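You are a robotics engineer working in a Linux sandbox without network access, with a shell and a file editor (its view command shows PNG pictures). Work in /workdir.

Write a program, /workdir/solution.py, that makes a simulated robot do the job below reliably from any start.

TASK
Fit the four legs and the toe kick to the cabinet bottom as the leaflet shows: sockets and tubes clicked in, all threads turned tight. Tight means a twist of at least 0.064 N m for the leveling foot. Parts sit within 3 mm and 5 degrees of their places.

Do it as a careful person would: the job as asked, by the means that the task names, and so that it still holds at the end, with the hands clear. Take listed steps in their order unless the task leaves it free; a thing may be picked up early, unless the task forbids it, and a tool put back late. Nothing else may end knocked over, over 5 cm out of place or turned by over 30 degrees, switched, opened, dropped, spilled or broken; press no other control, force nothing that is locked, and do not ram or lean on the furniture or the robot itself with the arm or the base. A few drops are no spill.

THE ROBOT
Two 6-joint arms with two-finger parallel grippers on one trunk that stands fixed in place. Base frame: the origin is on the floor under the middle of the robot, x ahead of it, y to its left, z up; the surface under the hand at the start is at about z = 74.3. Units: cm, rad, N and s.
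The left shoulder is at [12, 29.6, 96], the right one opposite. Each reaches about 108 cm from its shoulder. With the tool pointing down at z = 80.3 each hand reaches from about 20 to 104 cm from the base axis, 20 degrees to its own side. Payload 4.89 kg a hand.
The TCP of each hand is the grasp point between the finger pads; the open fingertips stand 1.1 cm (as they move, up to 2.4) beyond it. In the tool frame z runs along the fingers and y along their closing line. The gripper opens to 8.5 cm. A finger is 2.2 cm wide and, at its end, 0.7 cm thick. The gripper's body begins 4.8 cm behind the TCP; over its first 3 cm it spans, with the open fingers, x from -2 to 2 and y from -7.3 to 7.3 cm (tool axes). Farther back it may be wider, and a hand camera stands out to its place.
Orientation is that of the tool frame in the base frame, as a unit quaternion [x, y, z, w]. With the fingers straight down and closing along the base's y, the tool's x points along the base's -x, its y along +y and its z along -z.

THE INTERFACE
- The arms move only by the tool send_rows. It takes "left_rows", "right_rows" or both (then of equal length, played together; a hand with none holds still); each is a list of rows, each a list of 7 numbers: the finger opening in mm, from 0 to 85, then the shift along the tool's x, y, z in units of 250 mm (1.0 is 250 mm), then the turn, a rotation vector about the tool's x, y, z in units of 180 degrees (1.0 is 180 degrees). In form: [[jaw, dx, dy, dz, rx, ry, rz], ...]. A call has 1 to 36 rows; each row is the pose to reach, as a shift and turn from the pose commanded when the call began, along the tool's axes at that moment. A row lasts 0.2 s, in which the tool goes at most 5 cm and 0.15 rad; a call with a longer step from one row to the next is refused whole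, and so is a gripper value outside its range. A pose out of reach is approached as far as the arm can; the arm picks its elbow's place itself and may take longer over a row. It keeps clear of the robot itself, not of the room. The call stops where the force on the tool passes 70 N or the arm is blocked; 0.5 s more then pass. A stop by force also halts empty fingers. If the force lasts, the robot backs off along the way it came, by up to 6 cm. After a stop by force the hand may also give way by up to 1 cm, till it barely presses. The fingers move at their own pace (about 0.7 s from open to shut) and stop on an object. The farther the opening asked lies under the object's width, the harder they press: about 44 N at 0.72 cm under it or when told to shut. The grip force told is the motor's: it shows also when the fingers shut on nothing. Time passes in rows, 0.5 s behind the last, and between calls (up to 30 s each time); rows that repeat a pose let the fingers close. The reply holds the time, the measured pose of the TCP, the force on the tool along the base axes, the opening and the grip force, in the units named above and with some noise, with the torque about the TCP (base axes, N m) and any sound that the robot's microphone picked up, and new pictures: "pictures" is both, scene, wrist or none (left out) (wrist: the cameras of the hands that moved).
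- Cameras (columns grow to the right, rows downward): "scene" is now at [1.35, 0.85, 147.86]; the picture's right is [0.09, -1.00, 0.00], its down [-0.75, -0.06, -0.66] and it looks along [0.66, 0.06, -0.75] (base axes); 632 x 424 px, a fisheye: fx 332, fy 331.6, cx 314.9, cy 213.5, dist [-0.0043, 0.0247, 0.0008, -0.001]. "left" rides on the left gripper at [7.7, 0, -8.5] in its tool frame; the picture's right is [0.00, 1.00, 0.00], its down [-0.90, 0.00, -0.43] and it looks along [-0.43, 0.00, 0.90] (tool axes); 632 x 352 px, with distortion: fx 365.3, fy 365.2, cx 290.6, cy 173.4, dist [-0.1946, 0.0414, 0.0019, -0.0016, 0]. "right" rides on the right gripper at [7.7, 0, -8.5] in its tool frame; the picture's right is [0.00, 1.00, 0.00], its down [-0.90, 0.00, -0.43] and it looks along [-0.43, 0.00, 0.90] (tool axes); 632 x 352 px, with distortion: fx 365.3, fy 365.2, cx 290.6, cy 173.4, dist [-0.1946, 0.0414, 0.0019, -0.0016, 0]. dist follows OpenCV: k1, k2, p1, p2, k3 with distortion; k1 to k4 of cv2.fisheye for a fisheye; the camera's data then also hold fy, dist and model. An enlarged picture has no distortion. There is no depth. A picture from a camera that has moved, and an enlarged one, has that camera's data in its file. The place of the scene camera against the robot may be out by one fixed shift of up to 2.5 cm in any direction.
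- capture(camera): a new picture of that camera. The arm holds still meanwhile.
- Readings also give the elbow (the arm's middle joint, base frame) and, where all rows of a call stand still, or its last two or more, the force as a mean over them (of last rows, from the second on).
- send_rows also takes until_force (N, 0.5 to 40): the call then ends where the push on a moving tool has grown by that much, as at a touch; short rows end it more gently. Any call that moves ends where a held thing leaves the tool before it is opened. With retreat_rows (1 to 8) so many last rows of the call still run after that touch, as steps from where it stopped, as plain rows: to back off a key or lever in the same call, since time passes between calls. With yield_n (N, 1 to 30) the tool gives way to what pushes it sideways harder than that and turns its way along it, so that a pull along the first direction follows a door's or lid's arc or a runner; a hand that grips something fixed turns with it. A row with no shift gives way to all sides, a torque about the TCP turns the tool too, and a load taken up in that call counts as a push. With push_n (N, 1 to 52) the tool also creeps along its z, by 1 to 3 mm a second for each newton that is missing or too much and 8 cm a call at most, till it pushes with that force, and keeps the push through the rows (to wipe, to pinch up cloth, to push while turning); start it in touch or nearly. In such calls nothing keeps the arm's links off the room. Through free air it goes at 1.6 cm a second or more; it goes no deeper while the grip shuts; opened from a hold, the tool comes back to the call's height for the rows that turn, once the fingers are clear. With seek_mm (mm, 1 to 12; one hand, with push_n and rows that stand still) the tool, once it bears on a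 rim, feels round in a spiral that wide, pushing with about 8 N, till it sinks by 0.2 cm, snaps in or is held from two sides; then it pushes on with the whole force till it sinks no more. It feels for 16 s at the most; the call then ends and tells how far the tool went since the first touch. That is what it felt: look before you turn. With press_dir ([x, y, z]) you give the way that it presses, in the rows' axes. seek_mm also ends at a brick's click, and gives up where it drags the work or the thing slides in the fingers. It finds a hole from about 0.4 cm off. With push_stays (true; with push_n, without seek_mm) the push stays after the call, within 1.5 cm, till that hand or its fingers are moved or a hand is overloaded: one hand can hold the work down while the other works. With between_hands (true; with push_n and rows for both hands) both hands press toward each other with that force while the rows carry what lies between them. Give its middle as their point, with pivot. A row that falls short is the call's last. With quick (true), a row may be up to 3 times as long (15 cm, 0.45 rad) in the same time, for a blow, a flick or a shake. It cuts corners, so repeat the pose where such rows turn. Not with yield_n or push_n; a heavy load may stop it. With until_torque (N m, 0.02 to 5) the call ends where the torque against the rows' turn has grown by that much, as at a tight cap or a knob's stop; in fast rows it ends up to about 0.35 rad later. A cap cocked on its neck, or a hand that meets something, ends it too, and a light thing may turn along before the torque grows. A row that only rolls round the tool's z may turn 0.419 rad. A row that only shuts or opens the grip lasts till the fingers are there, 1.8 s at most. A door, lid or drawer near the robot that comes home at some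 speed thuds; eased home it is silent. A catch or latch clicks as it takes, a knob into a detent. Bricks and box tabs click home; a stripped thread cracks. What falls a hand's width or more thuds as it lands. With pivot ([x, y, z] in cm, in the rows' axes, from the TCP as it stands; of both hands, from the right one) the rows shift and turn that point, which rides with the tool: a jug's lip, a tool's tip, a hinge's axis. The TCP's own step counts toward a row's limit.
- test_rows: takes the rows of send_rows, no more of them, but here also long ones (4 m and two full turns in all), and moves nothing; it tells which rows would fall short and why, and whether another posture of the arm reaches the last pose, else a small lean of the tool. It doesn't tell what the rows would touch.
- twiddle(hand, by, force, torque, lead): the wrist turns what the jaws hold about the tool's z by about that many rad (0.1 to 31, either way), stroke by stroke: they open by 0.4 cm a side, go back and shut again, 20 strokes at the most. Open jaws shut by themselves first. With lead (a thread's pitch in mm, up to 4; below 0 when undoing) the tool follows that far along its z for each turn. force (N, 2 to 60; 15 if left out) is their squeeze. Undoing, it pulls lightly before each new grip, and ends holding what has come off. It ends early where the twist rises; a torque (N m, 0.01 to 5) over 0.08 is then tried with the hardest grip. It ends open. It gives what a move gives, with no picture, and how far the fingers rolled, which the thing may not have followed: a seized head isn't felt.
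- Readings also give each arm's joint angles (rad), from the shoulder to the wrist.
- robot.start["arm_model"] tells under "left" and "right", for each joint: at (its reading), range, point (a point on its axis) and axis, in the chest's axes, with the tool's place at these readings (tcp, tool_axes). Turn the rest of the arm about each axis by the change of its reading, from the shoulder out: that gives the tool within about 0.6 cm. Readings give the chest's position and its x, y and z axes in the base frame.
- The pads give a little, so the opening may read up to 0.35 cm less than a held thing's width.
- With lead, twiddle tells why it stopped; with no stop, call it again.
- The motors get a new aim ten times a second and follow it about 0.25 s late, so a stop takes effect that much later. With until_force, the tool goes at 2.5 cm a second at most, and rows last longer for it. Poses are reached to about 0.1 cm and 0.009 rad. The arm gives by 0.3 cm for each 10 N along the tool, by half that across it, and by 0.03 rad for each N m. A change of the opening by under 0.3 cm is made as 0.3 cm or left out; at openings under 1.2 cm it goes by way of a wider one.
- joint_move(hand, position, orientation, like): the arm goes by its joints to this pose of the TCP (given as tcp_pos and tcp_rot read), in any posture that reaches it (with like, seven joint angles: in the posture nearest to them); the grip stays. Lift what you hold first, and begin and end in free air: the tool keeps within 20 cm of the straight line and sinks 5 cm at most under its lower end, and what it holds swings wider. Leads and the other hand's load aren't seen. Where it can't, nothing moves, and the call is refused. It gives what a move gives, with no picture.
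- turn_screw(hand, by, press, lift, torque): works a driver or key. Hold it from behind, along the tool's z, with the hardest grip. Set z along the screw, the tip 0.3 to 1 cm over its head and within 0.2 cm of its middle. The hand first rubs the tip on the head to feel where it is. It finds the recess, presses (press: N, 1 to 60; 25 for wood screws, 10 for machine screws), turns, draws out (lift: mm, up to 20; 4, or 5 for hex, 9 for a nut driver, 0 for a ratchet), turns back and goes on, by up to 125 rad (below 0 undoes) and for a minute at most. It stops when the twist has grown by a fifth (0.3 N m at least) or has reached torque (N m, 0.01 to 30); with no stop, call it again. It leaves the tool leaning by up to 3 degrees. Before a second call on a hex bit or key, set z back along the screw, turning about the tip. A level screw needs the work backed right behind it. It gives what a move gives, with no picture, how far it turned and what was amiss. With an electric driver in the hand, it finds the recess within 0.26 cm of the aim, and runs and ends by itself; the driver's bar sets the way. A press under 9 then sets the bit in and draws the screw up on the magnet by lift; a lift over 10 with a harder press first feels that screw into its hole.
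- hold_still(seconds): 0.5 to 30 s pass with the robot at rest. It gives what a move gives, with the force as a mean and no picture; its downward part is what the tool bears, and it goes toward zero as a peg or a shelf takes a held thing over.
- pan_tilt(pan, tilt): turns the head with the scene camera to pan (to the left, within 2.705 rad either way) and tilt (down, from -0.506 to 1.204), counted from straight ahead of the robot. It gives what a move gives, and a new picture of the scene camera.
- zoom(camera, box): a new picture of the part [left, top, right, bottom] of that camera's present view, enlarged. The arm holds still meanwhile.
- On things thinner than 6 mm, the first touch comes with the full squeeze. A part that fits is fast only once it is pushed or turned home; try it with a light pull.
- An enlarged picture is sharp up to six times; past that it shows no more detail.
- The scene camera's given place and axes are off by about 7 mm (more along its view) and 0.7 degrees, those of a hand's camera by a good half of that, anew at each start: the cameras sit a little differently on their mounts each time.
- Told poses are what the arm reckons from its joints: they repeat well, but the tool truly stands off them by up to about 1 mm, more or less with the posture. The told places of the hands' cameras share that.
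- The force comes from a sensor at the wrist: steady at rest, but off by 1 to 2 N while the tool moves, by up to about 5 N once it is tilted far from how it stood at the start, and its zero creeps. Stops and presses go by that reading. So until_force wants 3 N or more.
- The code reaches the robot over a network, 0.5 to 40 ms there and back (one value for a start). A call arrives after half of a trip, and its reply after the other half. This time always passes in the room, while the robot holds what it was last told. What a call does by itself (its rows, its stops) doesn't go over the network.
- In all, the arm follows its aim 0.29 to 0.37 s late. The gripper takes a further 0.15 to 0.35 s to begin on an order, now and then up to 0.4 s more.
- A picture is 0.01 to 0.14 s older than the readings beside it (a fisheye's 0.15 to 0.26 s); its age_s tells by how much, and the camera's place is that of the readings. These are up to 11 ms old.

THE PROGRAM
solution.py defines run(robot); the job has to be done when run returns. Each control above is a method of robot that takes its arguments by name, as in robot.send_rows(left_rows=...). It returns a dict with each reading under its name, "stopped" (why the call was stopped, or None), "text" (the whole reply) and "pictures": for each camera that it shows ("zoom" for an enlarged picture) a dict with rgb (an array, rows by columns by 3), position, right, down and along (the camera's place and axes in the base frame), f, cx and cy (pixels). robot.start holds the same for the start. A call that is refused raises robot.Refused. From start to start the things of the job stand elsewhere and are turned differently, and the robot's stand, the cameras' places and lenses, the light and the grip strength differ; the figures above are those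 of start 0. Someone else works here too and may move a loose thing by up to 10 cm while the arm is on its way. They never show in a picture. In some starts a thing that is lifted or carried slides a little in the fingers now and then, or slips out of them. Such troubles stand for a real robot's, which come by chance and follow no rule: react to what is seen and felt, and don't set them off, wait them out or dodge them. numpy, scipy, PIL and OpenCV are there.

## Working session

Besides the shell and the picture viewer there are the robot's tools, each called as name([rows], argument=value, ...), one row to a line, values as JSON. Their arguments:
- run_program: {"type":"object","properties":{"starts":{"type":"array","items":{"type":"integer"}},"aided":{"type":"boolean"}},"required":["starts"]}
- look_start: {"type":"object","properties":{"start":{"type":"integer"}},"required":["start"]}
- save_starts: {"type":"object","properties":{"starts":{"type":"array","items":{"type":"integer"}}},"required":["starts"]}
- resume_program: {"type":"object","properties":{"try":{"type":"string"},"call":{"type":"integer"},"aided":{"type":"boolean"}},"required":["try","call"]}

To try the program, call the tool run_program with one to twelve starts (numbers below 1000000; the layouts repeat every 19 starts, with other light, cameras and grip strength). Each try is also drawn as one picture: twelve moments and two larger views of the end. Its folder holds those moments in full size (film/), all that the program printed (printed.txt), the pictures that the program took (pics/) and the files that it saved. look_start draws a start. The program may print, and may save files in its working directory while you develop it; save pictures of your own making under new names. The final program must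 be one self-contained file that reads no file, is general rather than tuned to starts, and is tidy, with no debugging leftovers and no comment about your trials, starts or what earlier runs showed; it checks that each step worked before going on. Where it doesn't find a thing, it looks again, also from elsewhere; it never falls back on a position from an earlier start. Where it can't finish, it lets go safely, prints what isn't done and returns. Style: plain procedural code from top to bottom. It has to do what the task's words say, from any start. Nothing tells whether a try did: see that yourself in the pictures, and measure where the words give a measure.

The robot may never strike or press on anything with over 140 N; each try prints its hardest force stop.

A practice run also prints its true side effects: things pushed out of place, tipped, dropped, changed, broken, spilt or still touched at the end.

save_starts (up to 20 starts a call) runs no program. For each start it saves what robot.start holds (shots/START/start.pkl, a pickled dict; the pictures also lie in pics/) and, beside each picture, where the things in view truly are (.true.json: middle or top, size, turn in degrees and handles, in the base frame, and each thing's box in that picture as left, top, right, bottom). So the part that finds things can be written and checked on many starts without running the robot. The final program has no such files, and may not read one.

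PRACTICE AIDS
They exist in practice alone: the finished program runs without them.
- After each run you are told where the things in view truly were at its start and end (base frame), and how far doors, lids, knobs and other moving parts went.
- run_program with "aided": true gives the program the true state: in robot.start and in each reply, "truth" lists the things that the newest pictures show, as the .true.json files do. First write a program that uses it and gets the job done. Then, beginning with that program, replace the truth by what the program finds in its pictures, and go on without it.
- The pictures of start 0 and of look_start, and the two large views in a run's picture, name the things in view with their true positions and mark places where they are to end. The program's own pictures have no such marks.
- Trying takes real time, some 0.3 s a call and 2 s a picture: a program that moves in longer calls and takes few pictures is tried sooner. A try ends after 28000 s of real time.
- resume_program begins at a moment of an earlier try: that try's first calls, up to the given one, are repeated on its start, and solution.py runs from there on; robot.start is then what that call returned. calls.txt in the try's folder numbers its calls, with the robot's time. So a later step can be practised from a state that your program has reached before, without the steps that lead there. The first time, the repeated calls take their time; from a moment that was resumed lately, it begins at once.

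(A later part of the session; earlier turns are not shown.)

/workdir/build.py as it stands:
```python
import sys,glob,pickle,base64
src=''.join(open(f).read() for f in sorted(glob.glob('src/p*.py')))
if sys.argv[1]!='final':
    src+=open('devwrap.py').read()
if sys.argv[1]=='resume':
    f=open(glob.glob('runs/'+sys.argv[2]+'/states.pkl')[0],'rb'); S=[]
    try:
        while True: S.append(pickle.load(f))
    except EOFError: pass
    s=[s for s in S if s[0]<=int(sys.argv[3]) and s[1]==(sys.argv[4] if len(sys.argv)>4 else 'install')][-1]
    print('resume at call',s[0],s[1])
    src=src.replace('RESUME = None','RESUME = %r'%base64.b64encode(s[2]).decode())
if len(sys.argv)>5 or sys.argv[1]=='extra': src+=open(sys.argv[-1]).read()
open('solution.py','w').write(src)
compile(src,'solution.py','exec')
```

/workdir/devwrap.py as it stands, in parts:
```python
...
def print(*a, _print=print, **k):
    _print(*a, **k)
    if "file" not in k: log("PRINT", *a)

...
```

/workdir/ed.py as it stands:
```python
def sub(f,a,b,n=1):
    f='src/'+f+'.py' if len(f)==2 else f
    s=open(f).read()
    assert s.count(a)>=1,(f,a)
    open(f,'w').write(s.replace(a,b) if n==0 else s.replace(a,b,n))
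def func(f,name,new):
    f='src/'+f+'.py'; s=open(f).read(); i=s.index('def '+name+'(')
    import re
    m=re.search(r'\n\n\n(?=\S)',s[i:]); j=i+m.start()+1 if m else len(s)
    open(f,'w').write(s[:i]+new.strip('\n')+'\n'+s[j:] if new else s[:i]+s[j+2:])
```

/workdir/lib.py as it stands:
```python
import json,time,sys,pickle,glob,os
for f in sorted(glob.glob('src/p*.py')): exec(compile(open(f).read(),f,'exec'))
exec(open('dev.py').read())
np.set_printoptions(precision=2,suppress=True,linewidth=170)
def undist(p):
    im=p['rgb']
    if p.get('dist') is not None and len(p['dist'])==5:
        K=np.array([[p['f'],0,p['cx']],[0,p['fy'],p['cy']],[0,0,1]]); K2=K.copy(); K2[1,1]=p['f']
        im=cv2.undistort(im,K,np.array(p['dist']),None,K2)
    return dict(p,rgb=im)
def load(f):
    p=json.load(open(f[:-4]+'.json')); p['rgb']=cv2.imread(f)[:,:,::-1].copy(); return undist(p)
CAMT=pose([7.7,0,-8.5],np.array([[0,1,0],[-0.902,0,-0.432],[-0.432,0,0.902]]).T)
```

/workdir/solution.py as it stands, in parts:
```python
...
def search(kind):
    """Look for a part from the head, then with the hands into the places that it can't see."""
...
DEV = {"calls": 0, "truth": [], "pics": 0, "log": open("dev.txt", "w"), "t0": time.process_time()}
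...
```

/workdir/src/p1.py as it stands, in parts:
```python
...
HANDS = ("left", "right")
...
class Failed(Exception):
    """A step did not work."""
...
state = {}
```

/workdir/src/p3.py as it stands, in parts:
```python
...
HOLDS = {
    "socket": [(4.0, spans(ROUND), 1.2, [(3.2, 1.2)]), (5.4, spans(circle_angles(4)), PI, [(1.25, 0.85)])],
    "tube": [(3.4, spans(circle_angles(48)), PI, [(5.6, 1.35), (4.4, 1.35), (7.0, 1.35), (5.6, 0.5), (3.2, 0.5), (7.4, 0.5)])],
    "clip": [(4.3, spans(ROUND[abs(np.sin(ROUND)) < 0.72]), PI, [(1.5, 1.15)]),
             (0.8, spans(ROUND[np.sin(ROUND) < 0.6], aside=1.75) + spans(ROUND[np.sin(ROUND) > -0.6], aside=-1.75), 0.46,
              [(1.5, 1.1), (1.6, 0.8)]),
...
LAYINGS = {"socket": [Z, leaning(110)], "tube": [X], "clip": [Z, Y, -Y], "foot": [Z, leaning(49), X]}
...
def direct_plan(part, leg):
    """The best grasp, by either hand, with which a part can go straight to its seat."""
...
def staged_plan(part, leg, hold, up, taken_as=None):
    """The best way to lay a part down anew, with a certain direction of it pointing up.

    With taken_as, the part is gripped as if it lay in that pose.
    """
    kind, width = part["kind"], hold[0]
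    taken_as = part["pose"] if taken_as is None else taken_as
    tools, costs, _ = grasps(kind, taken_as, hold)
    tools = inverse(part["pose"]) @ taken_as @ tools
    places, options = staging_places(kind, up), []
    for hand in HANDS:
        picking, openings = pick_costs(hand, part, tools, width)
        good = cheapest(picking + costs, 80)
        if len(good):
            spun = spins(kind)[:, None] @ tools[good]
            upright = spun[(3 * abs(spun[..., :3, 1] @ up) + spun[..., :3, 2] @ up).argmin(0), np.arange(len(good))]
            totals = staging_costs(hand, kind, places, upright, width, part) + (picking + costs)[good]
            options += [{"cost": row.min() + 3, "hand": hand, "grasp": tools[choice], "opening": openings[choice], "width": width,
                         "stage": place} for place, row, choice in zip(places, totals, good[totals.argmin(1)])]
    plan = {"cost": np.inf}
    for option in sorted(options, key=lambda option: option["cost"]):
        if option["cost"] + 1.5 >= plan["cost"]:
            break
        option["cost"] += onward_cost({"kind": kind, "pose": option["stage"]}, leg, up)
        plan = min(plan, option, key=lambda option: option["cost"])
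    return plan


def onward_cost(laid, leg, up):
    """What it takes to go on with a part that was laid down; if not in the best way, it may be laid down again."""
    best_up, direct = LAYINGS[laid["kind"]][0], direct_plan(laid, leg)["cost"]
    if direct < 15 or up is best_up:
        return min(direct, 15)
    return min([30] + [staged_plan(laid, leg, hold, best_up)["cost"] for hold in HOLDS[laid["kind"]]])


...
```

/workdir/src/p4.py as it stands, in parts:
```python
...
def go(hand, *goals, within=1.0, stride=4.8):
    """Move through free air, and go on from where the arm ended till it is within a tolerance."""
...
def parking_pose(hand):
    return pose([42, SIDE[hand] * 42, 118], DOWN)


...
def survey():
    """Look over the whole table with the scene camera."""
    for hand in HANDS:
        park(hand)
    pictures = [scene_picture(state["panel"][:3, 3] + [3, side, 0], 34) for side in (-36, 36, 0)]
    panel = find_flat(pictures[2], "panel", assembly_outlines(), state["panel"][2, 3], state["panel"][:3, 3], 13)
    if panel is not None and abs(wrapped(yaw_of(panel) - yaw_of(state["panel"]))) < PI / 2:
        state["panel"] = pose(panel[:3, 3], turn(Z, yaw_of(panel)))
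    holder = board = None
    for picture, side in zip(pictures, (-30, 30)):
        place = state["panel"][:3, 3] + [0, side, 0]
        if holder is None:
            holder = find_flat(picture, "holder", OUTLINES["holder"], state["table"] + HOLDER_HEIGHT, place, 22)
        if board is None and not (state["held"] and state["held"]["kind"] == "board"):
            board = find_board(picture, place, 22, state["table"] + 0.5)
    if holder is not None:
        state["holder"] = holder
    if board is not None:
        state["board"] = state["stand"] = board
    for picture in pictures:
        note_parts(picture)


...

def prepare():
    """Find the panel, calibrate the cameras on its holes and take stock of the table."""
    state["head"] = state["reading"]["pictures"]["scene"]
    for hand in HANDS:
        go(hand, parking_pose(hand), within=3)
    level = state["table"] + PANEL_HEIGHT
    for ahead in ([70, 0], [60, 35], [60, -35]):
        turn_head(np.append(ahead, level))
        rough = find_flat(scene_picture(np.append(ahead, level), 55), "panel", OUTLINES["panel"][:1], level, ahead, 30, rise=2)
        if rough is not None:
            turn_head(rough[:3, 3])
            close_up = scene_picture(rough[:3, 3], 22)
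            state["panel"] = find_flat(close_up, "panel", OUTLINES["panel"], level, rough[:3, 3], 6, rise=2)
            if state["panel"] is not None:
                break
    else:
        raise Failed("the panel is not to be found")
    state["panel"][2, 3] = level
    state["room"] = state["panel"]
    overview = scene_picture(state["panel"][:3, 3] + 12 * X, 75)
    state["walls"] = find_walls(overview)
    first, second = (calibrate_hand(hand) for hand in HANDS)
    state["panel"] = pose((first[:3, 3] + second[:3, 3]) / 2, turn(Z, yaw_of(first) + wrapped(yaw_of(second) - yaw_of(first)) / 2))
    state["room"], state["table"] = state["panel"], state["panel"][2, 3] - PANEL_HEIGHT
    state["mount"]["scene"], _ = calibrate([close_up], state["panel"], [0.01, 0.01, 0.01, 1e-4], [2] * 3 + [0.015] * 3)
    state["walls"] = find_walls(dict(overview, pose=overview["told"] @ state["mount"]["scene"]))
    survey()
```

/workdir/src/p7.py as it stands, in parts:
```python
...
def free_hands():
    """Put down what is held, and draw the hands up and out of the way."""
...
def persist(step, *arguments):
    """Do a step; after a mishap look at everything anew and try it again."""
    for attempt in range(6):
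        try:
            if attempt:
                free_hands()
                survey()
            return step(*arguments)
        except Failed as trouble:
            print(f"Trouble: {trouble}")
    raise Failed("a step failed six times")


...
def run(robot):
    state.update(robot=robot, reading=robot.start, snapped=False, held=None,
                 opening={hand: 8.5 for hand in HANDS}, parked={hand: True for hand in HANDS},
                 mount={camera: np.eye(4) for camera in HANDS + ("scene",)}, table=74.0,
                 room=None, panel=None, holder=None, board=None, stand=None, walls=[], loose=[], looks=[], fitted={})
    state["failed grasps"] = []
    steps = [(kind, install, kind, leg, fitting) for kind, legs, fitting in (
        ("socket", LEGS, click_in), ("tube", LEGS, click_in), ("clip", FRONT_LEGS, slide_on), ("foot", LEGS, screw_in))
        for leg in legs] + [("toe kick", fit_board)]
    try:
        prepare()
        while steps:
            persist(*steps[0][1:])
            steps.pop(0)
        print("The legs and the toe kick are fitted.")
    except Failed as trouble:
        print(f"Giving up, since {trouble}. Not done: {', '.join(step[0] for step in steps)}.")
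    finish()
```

View /workdir/runs/034_start143/film.png

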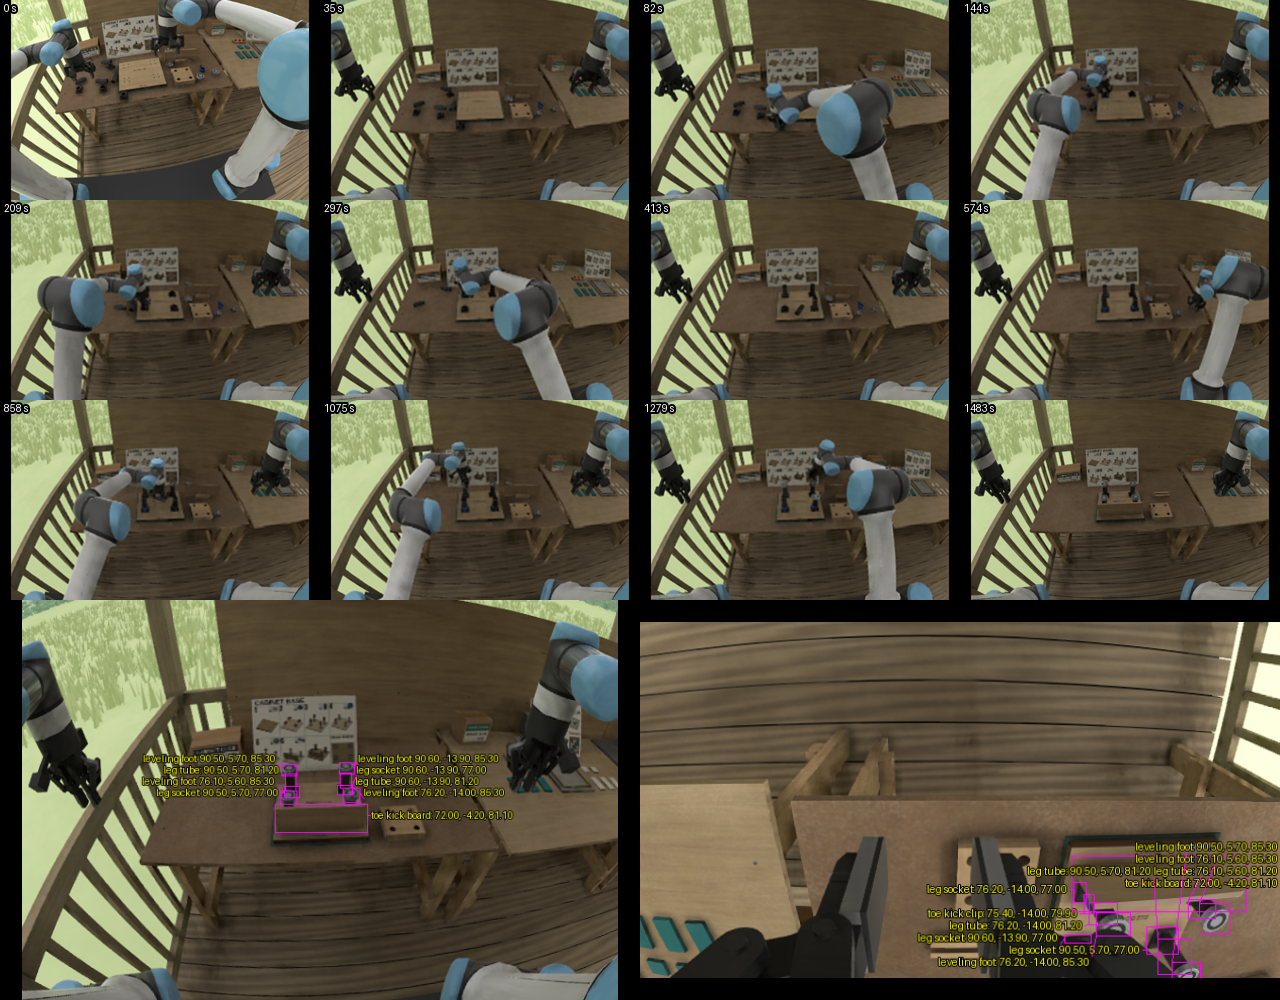

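```bash
cd /workdir && grep -n "install\|plan\|== board" runs/034_start143/dev.txt | cut -c1-150 | sed -n 1,70p
```

```text
27:[35 t62] ======== install socket (9.2, -9.8) cpu 10
28:[35 t62] plan ('socket', (9.2, -9.8)) right 0.8  [63.41  8.28 75.72] None grasp tilt 0.15
30:[38 t76] plan ('socket', (9.2, -9.8)) right 0.8  [63.55  8.3  75.72] right grasp tilt 0.15
40:[52 t104] ======== install socket (9.2, 9.8) cpu 12
41:[52 t104] plan ('socket', (9.2, 9.8)) left 1.0  [71.82 21.99 75.72] None grasp tilt 0.15
44:[56 t115] plan ('socket', (9.2, 9.8)) left 1.0  [71.98 21.88 75.72] left grasp tilt 0.15
55:[74 t147] ======== install socket (-5.2, -9.8) cpu 13
56:[74 t147] plan ('socket', (-5.2, -9.8)) left 0.8  [75.19 39.85 75.72] None grasp tilt 0.15
59:[76 t152] plan ('socket', (-5.2, -9.8)) left 0.8  [75.35 39.8  75.72] left grasp tilt 0.15
70:[95 t188] ======== install socket (-5.2, 9.8) cpu 14
71:[95 t188] plan ('socket', (-5.2, 9.8)) left 0.9  [93.49 17.48 75.72] None grasp tilt 0.15
73:[97 t193] plan ('socket', (-5.2, 9.8)) left 0.9  [93.66 17.4  75.72] left grasp tilt 0.15
85:[117 t231] ======== install tube (9.2, -9.8) cpu 15
86:[117 t231] plan ('tube', (9.2, -9.8)) left 1.1  [79.84 23.41 75.66] None grasp tilt 0.90
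88:[119 t236] plan ('tube', (9.2, -9.8)) left 1.1  [79.81 23.42 75.65] left grasp tilt 0.90
98:[136 t269] ======== install tube (9.2, 9.8) cpu 17
99:[136 t269] plan ('tube', (9.2, 9.8)) right 2.4  [80.95 14.24 75.67] None grasp tilt 0.90
101:[141 t284] plan ('tube', (9.2, 9.8)) right 2.5  [81.16 14.23 75.66] right grasp tilt 0.90
112:[157 t319] ======== install tube (-5.2, -9.8) cpu 19
113:[157 t319] plan ('tube', (-5.2, -9.8)) left 4.4  [100.49  21.42  75.67] None grasp tilt 1.05
115:[162 t332] plan ('tube', (-5.2, -9.8)) left 4.5  [103.05  30.94  75.66] left grasp tilt 1.05
126:[182 t378] ======== install tube (-5.2, 9.8) cpu 21
127:[182 t378] plan ('tube', (-5.2, 9.8)) left 4.7 STAGE [84.26 39.94 75.67] None grasp tilt 1.65
129:[185 t385] plan ('tube', (-5.2, 9.8)) left 4.7 STAGE [84.18 39.91 75.65] left grasp tilt 1.65
135:[195 t408] plan ('tube', (-5.2, 9.8)) right 1.1  [74.53 -4.02 77.65] None grasp tilt 0.90
137:[200 t421] plan ('tube', (-5.2, 9.8)) right 1.1  [74.21 -4.04 77.76] right grasp tilt 0.90
147:[217 t456] ======== install clip (-5.2, -9.8) cpu 23
148:[217 t456] plan ('clip', (-5.2, -9.8)) right 0.7  [ 77.9  -48.12  75.12] None grasp tilt 0.00
151:[220 t464] plan ('clip', (-5.2, -9.8)) right 0.7  [ 78.02 -48.12  75.12] right grasp tilt 0.00
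162:[234 t509] ======== install clip (-5.2, 9.8) cpu 24
165:[236 t514] plan ('clip', (-5.2, 9.8)) right 4.3  [ 96.67 -35.94  75.12] right grasp tilt 0.00
176:[253 t559] ======== install foot (9.2, -9.8) cpu 25
177:[253 t559] plan ('foot', (9.2, -9.8)) right 1.1  [ 72.8  -56.12  75.69] None grasp tilt 0.00
179:[256 t565] plan ('foot', (9.2, -9.8)) right 1.1  [ 72.78 -56.09  75.68] right grasp tilt 0.00
194:[290 t715] ======== install foot (9.2, 9.8) cpu 28
195:[290 t715] plan ('foot', (9.2, 9.8)) right 5.7 STAGE [ 85.09 -25.01  75.69] None grasp tilt 0.15
197:[292 t740] plan ('foot', (9.2, 9.8)) right 5.7 STAGE [ 85.21 -24.96  75.68] right grasp tilt 0.15
203:[302 t779] plan ('foot', (9.2, 9.8)) left 2.1  [83.49 -4.02 77.74] None grasp tilt 0.07
205:[307 t823] plan ('foot', (9.2, 9.8)) left 2.1  [83.45 -4.14 77.79] left grasp tilt 0.07
232:[393 t1104] ======== install foot (-5.2, -9.8) cpu 282
233:[393 t1104] plan ('foot', (-5.2, -9.8)) right 0.6  [ 69.69 -42.73  75.69] None grasp tilt 0.00
235:[397 t1115] plan ('foot', (-5.2, -9.8)) right 0.6  [ 69.85 -42.74  75.69] right grasp tilt 0.00
250:[429 t1261] ======== install foot (-5.2, 9.8) cpu 285
251:[429 t1261] plan ('foot', (-5.2, 9.8)) right 4.9 STAGE [103.62 -28.27  75.69] None grasp tilt 0.45
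253:[431 t1265] plan ('foot', (-5.2, 9.8)) right 4.9 STAGE [103.65 -28.21  75.7 ] right grasp tilt 0.45
259:[441 t1289] plan ('foot', (-5.2, 9.8)) right 0.6  [83.5  -4.05 77.85] None grasp tilt 0.00
261:[443 t1292] plan ('foot', (-5.2, 9.8)) right 0.6  [83.47 -4.01 77.79] right grasp tilt 0.00
276:[477 t1438] ======== board
```

```bash
cd /workdir && cat t28.py; cat t32.py; cat t23.py | head -70
```

```text
# dropped parts in all rests, on or near the panel
exec(open('t23.py').read().split("if __name__")[0])
STEPS=[(k,l) for k,legs in (("socket", LEGS), ("tube", LEGS), ("clip", FRONT_LEGS),("foot", LEGS)) for l in legs]
def case(n):
    rng=np.random.default_rng(n); build(rng)
    i=rng.integers(len(STEPS)); kind,leg=STEPS[i]
    for k,l in STEPS[:i+1]:
        j=[a for a,p in enumerate(state['loose']) if p['kind']==k][0]; state['loose'].pop(j)
    for k,l in STEPS[:i]: state['fitted'][k,l]=pose([*l,SEATED[k]])
    state['loose']=[p for p in state['loose'] if p['kind']!=kind]
    r=rng.integers(len(RESTS[kind])); up=RESTS[kind][r][0]
    if kind=='foot' and r==1: up=leaning(49)
    prisms=obstacles()
    for _ in range(1000):
        c=apply(state['panel'],[rng.uniform(-11.5,11.5),rng.uniform(-12.5,12.5),0])
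        F=resting(kind,turn(Z,rng.uniform(0,7))@levelling(up),c,c[2])
        V=apply(F,VERTICES[kind]); V=np.vstack([V,middle_of(kind,F)]); V[:,2]=c[2]+0.5
        if distance_to(prisms[prisms[:,7]>c[2]+0.4],V).min()>0.1: break
    part={'kind':kind,'pose':F,'score':1,'failures':0,'seen by':None}; state['loose'].append(part)
    s='%d %s step%d rest%d at %s panel %s:'%(n,kind,i,r,apply(inverse(state['panel']),c)[:2].round(1),state['panel'][:2,3]); t0=time.time()
    for stage in range(5):
        pl=choose(kind,leg)
        if 'grasp' not in pl: s+=' NONE'; break
        s+=' %.0f/w%.1f'%(pl['cost'],pl['width'])
        if pl['stage'] is None: break
        if pl['part']['kind']!=kind: s+='(clear)'
        pl['part']['pose']=pl['stage']
    else: s+=' LOOP'
    print(s,'%.0fs'%(time.time()-t0),flush=True)
if __name__=='__main__':
    for n in range(int(sys.argv[1]),int(sys.argv[2])): case(n)
exec(open('t28.py').read().rsplit("if __name__",1)[0])
for n in sys.argv[1:]: case(int(n))
exec(open('lib.py').read())
def build(rng):
    P=np.array([rng.choice([61.5,66.5,71.5,76.5,81.5]),rng.choice([-4,1,6,11,16]),76.1])
    state.clear(); state.update(table=74.,room=pose(P),panel=pose(P),holder=pose(P+[-7.6,-27.6,0.4]),loose=[],fitted={},held=None)
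    state['failed grasps']=[]; state['board']=state['stand']=pose(P+[9.4,-32.5,-1.6])
    state['walls']=[apply(W,block((b,18),(-22.5,22.5),[t-2.1])) for W in [pose(P+[rng.uniform(21,28),rng.uniform(-10,6),0],turn(Z,rng.uniform(-.15,.15)))] for b,t in ((0,8),(1.7,15),(3.2,33))]+[
                    apply(pose(P+[32,43,0],turn(Z,rng.uniform(0,.2))),block((-1.5,20),(-13.5,13.5),[10]))]
    fixed=obstacles()
    for kind,n in (('socket',4),('tube',4),('clip',2),('foot',4)):
        while n:
            c=np.array([rng.uniform(-20,24),rng.uniform(-1,53) if kind in('socket','tube') else rng.uniform(-53,-14),0])+P
            c[2]=74.5
            up=X if kind=='tube' else [Z,Z,Z,Z,Z,Z,Z,leaning(49),leaning(49),X][rng.integers(10)] if kind=='foot' else Z
            F=resting(kind,turn(Z,rng.uniform(0,7))@levelling(up),c,74)
            V=apply(F,VERTICES[kind]); V[:,2]=74.5
            if distance_to(fixed,V).min()<1.0 or distance_to(fixed,c[None])[0]<3.4: continue
            if any(length((middle_of(p['kind'],p['pose'])-c)[:2])<7 or distance_to(np.array([footprint(apply(p['pose'],VERTICES[p['kind']]))]),V).min()<1 for p in state['loose']): continue
            state['loose'].append({'kind':kind,'pose':F,'score':1,'failures':0,'seen by':None}); n-=1
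def trial(n):
    build(np.random.default_rng(n)); s=''; t0=time.time()
    for kind,legs in (("socket", LEGS), ("tube", LEGS), ("clip", FRONT_LEGS),("foot", LEGS)):
        for leg in legs:
            while True:
                pl=choose(kind,leg); part=pl['part']
                where=str((middle_of(part['kind'],part['pose'])-state['panel'][:3,3])[:2].round().astype(int))+'t%d'%round(tilt_of(part['pose']))
                if part['kind']==kind: break
                s+=' CLEAR:'+part['kind']+where; part['pose']=pl['stage']
            if 'grasp' not in pl:
                s+=' NONE:'+kind+where; pickle.dump((state,kind,leg),open(f'tmp/none{n}{kind}.pkl','wb'))
            elif pl['cost']>14 or pl['width']!=HOLDS[kind][0][0]: s+=' %s%s:%.0f/w%.1f'%(kind,where,pl['cost'],pl['width'])
            state['loose']=[p for p in state['loose'] if p is not part]
            state['fitted'][kind,leg]=pose([*leg,SEATED[kind]])
    print(n,state['panel'][:2,3],s,'%.0fs'%(time.time()-t0),flush=True)
if __name__=='__main__':
    for n in range(int(sys.argv[1]),int(sys.argv[2])): trial(n)
```

```bash
cd /workdir && rm -rf tmp/src_034 && cp -r src tmp/src_034 && (timeout 550 python3 t28.py 0 70 > tmp/t28_before_a.txt 2>&1 &  timeout 550 python3 t28.py 70 140 > tmp/t28_before_b.txt 2>&1; wait); wc -l tmp/t28_before_*; cat tmp/t28_before_* | awk '{t=$NF; sub("s","",t); if (t+0>6 || /NONE|LOOP/) print}'
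```

```text
  70 tmp/t28_before_a.txt
  70 tmp/t28_before_b.txt
 140 total
1 foot step11 rest4 at [-7.2 -2.7] panel [71.5  6. ]: 16/w5.0 5/w5.0 1/w5.0 32s
2 socket step0 rest1 at [-2.6 -1.3] panel [81.5  1. ]: 19/w5.4 5/w4.0 1/w4.0 13s
8 socket step2 rest1 at [ 7.3 -3.4] panel [76.5  1. ]: 18/w5.4 5/w4.0 1/w4.0 11s
13 foot step10 rest0 at [-4.9 -0.1] panel [81.5 16. ]: 5/w5.0 9/w5.0 2/w5.0 23s
14 socket step2 rest1 at [-0.9 -2.7] panel [61.5 16. ]: 18/w5.4 5/w4.0 1/w4.0 20s
17 socket step0 rest1 at [8.5 8.3] panel [76.5 16. ]: 18/w5.4 5/w4.0 1/w4.0 13s
19 clip step9 rest1 at [-6.5  2.7] panel [71.5  6. ]: 26/w5.9 11/w5.9 1/w4.3 14s
22 foot step11 rest4 at [-10.   -3.6] panel [76.5  1. ]: 16/w5.0 5/w5.0 1/w5.0 28s
26 socket step2 rest1 at [ 2.8 -3.3] panel [81.5  6. ]: 18/w5.4 5/w4.0 1/w4.0 26s
31 foot step11 rest4 at [10.6  2.9] panel [71.5 16. ]: 16/w5.0 5/w5.0 1/w5.0 25s
32 socket step0 rest1 at [ 3.3 -3.8] panel [81.5 -4. ]: NONE 0s
35 foot step12 rest4 at [-0.5 -2.8] panel [61.5  1. ]: 16/w5.0 5/w5.0 1/w5.0 31s
45 foot step10 rest0 at [0.2 0.3] panel [81.5  6. ]: 9/w5.0 3/w5.0 93s
46 socket step1 rest1 at [3.3 6.8] panel [71.5 16. ]: 18/w5.4 5/w4.0 1/w4.0 17s
59 socket step0 rest1 at [10.6 -1.1] panel [76.5  6. ]: 18/w5.4 5/w4.0 1/w4.0 28s
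60 foot step13 rest4 at [ 1.3 -5. ] panel [61.5  1. ]: 16/w5.0 5/w5.0 1/w5.0 55s
61 foot step12 rest4 at [5.8 0.4] panel [71.5  1. ]: 16/w5.0 5/w5.0 1/w5.0 39s
75 foot step11 rest4 at [-4.7  0.4] panel [76.5  1. ]: 16/w5.0 5/w5.0 1/w5.0 25s
80 clip step9 rest2 at [3.5 6.2] panel [81.5 11. ]: 23/w5.9 11/w5.9 1/w4.3 21s
81 socket step3 rest1 at [-8.   1.3] panel [61.5  6. ]: 18/w5.4 5/w4.0 1/w4.0 28s
83 foot step12 rest4 at [-2.1  3.7] panel [76.5  1. ]: 16/w5.0 5/w5.0 1/w5.0 23s
93 clip step9 rest1 at [-10.9   5.6] panel [81.5 16. ]: 35/w5.9 11/w5.9 1/w4.3 15s
94 socket step3 rest1 at [ 2.3 -8.4] panel [61.5  1. ]: 18/w5.4 5/w4.0 1/w4.0 43s
98 clip step9 rest1 at [ 3.7 -2.3] panel [66.5 16. ]: 35/w5.9 11/w5.9 1/w4.3 10s
102 clip step9 rest2 at [-3.7 -1.3] panel [71.5 -4. ]: 25/w5.9 11/w5.9 1/w4.3 21s
112 foot step12 rest4 at [-4.8  2.5] panel [61.5 -4. ]: 16/w5.0 5/w5.0 1/w5.0 32s
116 socket step3 rest1 at [1.  6.7] panel [66.5 -4. ]: 18/w5.4 5/w4.0 1/w4.0 52s
118 foot step12 rest3 at [-0.3  0.3] panel [66.5 16. ]: 8/w5.0 1/w5.0 11s
136 foot step10 rest4 at [-2.5  1.7] panel [81.5 -4. ]: 17/w5.0 5/w5.0 1/w5.0 33s
```

```bash
cd /workdir && cat > e12.py <<'E'
from ed import *
sub('p3','''    for option in sorted(options, key=lambda option: option["cost"]):
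        if option["cost"] + 1.5 >= plan["cost"]:
            break
        option["cost"] += onward_cost({"kind": kind, "pose": option["stage"]}, leg, up)
''','''    for rank, option in enumerate(sorted(options, key=lambda option: option["cost"])):
        if option["cost"] + 1.5 >= plan["cost"]:
            break
        option["cost"] += onward_cost({"kind": kind, "pose": option["stage"]}, leg, up, thorough=rank < 16)
''')
func('p3','onward_cost','''def onward_cost(laid, leg, up, thorough):
    """What it takes to go on with a part that was laid down; if not in the best way, it may be laid down again."""
    best_up, direct = LAYINGS[laid["kind"]][0], direct_plan(laid, leg)["cost"]
    if direct < 15 or up is best_up:
        return min(direct, 15)
    return min([30] + [staged_plan(laid, leg, hold, best_up)["cost"] for hold in HOLDS[laid["kind"]] if thorough])
''')
E
python3 e12.py && (timeout 550 python3 t28.py 0 70 > tmp/t28_after_a.txt 2>&1 &  timeout 550 python3 t28.py 70 140 > tmp/t28_after_b.txt 2>&1; wait); python3 - <<'E'
A=[l for s in 'ab' for l in open(f'/workdir/tmp/t28_before_{s}.txt')]; B=[l for s in 'ab' for l in open(f'/workdir/tmp/t28_after_{s}.txt')]
print(len(A),len(B),sum(int(l.split()[-1][:-1]) for l in A),sum(int(l.split()[-1][:-1]) for l in B),max(int(l.split()[-1][:-1]) for l in B))
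for a,b in zip(A,B):
    if a.split()[:-1]!=b.split()[:-1]: print(a,b)
E
```

```text
140 140 839 391 33
2 socket step0 rest1 at [-2.6 -1.3] panel [81.5  1. ]: 19/w5.4 5/w4.0 1/w4.0 13s
 2 socket step0 rest1 at [-2.6 -1.3] panel [81.5  1. ]: 21/w5.4 6/w4.0 1/w4.0 4s

14 socket step2 rest1 at [-0.9 -2.7] panel [61.5 16. ]: 18/w5.4 5/w4.0 1/w4.0 20s
 14 socket step2 rest1 at [-0.9 -2.7] panel [61.5 16. ]: 20/w5.4 5/w4.0 1/w4.0 5s

102 clip step9 rest2 at [-3.7 -1.3] panel [71.5 -4. ]: 25/w5.9 11/w5.9 1/w4.3 21s
 102 clip step9 rest2 at [-3.7 -1.3] panel [71.5 -4. ]: 25/w5.9 12/w5.9 1/w4.3 7s

136 foot step10 rest4 at [-2.5  1.7] panel [81.5 -4. ]: 17/w5.0 5/w5.0 1/w5.0 33s
 136 foot step10 rest4 at [-2.5  1.7] panel [81.5 -4. ]: 18/w5.0 6/w5.0 1/w5.0 15s
```

```bash
cd /workdir && cat > e13.py <<'E'
from ed import *
sub('p4','''    state["head"] = state["reading"]["pictures"]["scene"]
    for hand in HANDS:
        go(hand, parking_pose(hand), within=3)
''','''    for hand in HANDS:
        go(hand, parking_pose(hand), within=3)
''')
sub('p7','''            if attempt:
                free_hands()
                survey()
''','''            if attempt:
                free_hands()
            if attempt and step is not prepare:
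                survey()
''')
sub('p7','''    state.update(robot=robot, reading=robot.start, snapped=False, held=None,
''','''    state.update(robot=robot, reading=robot.start, head=robot.start["pictures"]["scene"], snapped=False, held=None,
''')
sub('p7','''        prepare()
        while steps''','''        persist(prepare)
        while steps''')
E
python3 e13.py && cat > x4.py <<'E'

_cal=calibrate; N=[0]
def calibrate(*a):
    N[0]+=1
    if N[0]==2: raise Failed("injected")
    return _cal(*a)
_inst=install
def install(kind,leg,f):
    if len(state["fitted"])>=1: raise Failed("enough")
    _inst(kind,leg,f)
E
python3 build.py extra x4.py; sed -n '/^def prepare/,$p' src/p4.py; sed -n '/^def persist/,$p' src/p7.py
```

```text
def prepare():
    """Find the panel, calibrate the cameras on its holes and take stock of the table."""
    for hand in HANDS:
        go(hand, parking_pose(hand), within=3)
    level = state["table"] + PANEL_HEIGHT
    for ahead in ([70, 0], [60, 35], [60, -35]):
        turn_head(np.append(ahead, level))
        rough = find_flat(scene_picture(np.append(ahead, level), 55), "panel", OUTLINES["panel"][:1], level, ahead, 30, rise=2)
        if rough is not None:
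            turn_head(rough[:3, 3])
            close_up = scene_picture(rough[:3, 3], 22)
            state["panel"] = find_flat(close_up, "panel", OUTLINES["panel"], level, rough[:3, 3], 6, rise=2)
            if state["panel"] is not None:
                break
    else:
        raise Failed("the panel is not to be found")
    state["panel"][2, 3] = level
    state["room"] = state["panel"]
    overview = scene_picture(state["panel"][:3, 3] + 12 * X, 75)
    state["walls"] = find_walls(overview)
    first, second = (calibrate_hand(hand) for hand in HANDS)
    state["panel"] = pose((first[:3, 3] + second[:3, 3]) / 2, turn(Z, yaw_of(first) + wrapped(yaw_of(second) - yaw_of(first)) / 2))
    state["room"], state["table"] = state["panel"], state["panel"][2, 3] - PANEL_HEIGHT
    state["mount"]["scene"], _ = calibrate([close_up], state["panel"], [0.01, 0.01, 0.01, 1e-4], [2] * 3 + [0.015] * 3)
    state["walls"] = find_walls(dict(overview, pose=overview["told"] @ state["mount"]["scene"]))
    survey()
def persist(step, *arguments):
    """Do a step; after a mishap look at everything anew and try it again."""
    for attempt in range(6):
        try:
            if attempt:
                free_hands()
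            if attempt and step is not prepare:
                survey()
            return step(*arguments)
        except Failed as trouble:
            print(f"Trouble: {trouble}")
    raise Failed("a step failed six times")


def install(kind, leg, fitting):
    if (kind, leg) in state["fitted"]:
        tighten_again(leg)
    else:
        fitting(fetch(kind, leg), kind, leg)
    state["fitted"][kind, leg] = pose([*leg, SEATED[kind]])


def finish():
    """Clear the hands away; a thing that can't be put aside is lowered where it is."""
    for _ in range(3):
        try:
            return free_hands()
        except Failed as trouble:
            print(f"Trouble: {trouble}")
    if state["held"]:
        hand = state["held"]["hand"]
        lift(hand, state["table"] - tool(hand)[2, 3], stride=0.5, until_force=5)
        let_go(hand, rise=20)


def run(robot):
    state.update(robot=robot, reading=robot.start, head=robot.start["pictures"]["scene"], snapped=False, held=None,
                 opening={hand: 8.5 for hand in HANDS}, parked={hand: True for hand in HANDS},
                 mount={camera: np.eye(4) for camera in HANDS + ("scene",)}, table=74.0,
                 room=None, panel=None, holder=None, board=None, stand=None, walls=[], loose=[], looks=[], fitted={})
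    state["failed grasps"] = []
    steps = [(kind, install, kind, leg, fitting) for kind, legs, fitting in (
        ("socket", LEGS, click_in), ("tube", LEGS, click_in), ("clip", FRONT_LEGS, slide_on), ("foot", LEGS, screw_in))
        for leg in legs] + [("toe kick", fit_board)]
    try:
        persist(prepare)
        while steps:
            persist(*steps[0][1:])
            steps.pop(0)
        print("The legs and the toe kick are fitted.")
    except Failed as trouble:
        print(f"Giving up, since {trouble}. Not done: {', '.join(step[0] for step in steps)}.")
    finish()
```

run_program(starts=[114], aided=true)

```text
start 114: the program ran to its end; ended at 205 s after 104 calls; force stops 0; side effects: none; picture: runs/035_start114/film.png
truly, at the start (base frame, cm): toe kick clip middle [56.7, -41.0, 75.2], turned 98.0 degrees; toe kick clip middle [93.8, -28.0, 75.2], turned -83.0 degrees; toe kick board middle [81.4, -31.5, 79.5], turned -90.0 degrees; leg socket middle [53.0, 26.5, 75.8], turned 173.0 degrees; leg tube middle [87.4, 52.4, 75.7], turned 60.0 degrees; leveling foot middle [52.0, -19.3, 75.7], turned -60.0 degrees; leg socket middle [63.6, 42.7, 75.8], turned 107.0 degrees; leg tube middle [62.2, 25.8, 75.7], turned 54.0 degrees; leveling foot middle [68.9, -47.4, 75.7], turned -60.0 degrees; leg socket middle [72.1, 27.9, 75.8], turned -110.0 degrees; leg tube middle [84.8, 29.0, 75.7], turned 165.0 degrees; leveling foot middle [67.6, -22.4, 76.7], turned -90.0 degrees; leg socket middle [74.6, 42.2, 75.8], turned -69.0 degrees; leg tube middle [89.1, 38.1, 75.7], turned 80.0 degrees; leveling foot middle [72.9, -31.9, 75.7], turned -35.0 degrees; cabinet bottom panel middle [71.5, 1.0, 75.2], turned -90.0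 degrees
truly, at the end (base frame, cm): toe kick clip middle [56.7, -41.0, 75.2], turned 98.0 degrees; toe kick clip middle [93.8, -28.0, 75.2], turned -83.0 degrees; toe kick board middle [81.4, -31.5, 79.5], turned -90.0 degrees; leg socket middle [80.7, -8.8, 77.0], turned 179.0 degrees; leg tube middle [87.4, 52.4, 75.7], turned 60.0 degrees; leveling foot middle [52.0, -19.3, 75.7], turned -60.0 degrees; leg socket middle [63.6, 42.7, 75.8], turned 107.0 degrees; leg tube middle [62.2, 25.8, 75.7], turned 54.0 degrees; leveling foot middle [68.9, -47.4, 75.7], turned -60.0 degrees; leg socket middle [72.1, 27.9, 75.8], turned -110.0 degrees; leg tube middle [84.8, 29.0, 75.7], turned 165.0 degrees; leveling foot middle [67.6, -22.4, 76.7], turned -90.0 degrees; leg socket middle [74.6, 42.2, 75.8], turned -69.0 degrees; leg tube middle [89.1, 38.1, 75.7], turned 80.0 degrees; leveling foot middle [72.9, -31.9, 75.7], turned -35.0 degrees
Trouble: injected
Trouble: enough
Trouble: enough
Trouble: enough
Trouble: enough
Trouble: enough
Trouble: enough
Giving up, since a step failed six times. Not done: socket, socket, socket, tube, tube, tube, tube, clip, clip, foot, foot, foot, foot, toe kick.
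END calls 104 time 175.9 cpu 50 fitted 1
```

```bash
cd /workdir && python3 build.py final && cp solution.py tmp/final_036.py && python3 - <<'E'
import ast,re
s=open('solution.py').read(); t=ast.parse(s)
names=[n.name for n in t.body if isinstance(n,(ast.FunctionDef,ast.ClassDef))]+[x.id for n in t.body if isinstance(n,ast.Assign) for tg in n.targets for x in ast.walk(tg) if isinstance(x,ast.Name)]
print('unused:',[n for n in names if len(re.findall(r'\b'+n+r'\b',s))<2])
print('suspect:',[l for l in s.split('\n') if re.search(r'open\(|truth|pickle|imwrite|DEV|debug|TODO|trial',l)])
print(len(s.split('\n')),max(map(len,s.split('\n'))))
print([l for l in s.split('\n') if 'print(' in l])
E
```

```text
unused: []
suspect: []
1870 138
['def footprint(points):', '    return np.array([footprint(points) for points in solids])', '            print(f"Trouble: {trouble}")', '            print(f"Trouble: {trouble}")', '        print("The legs and the toe kick are fitted.")', '        print(f"Giving up, since {trouble}. Not done: {\', \'.join(step[0] for step in steps)}.")']
```

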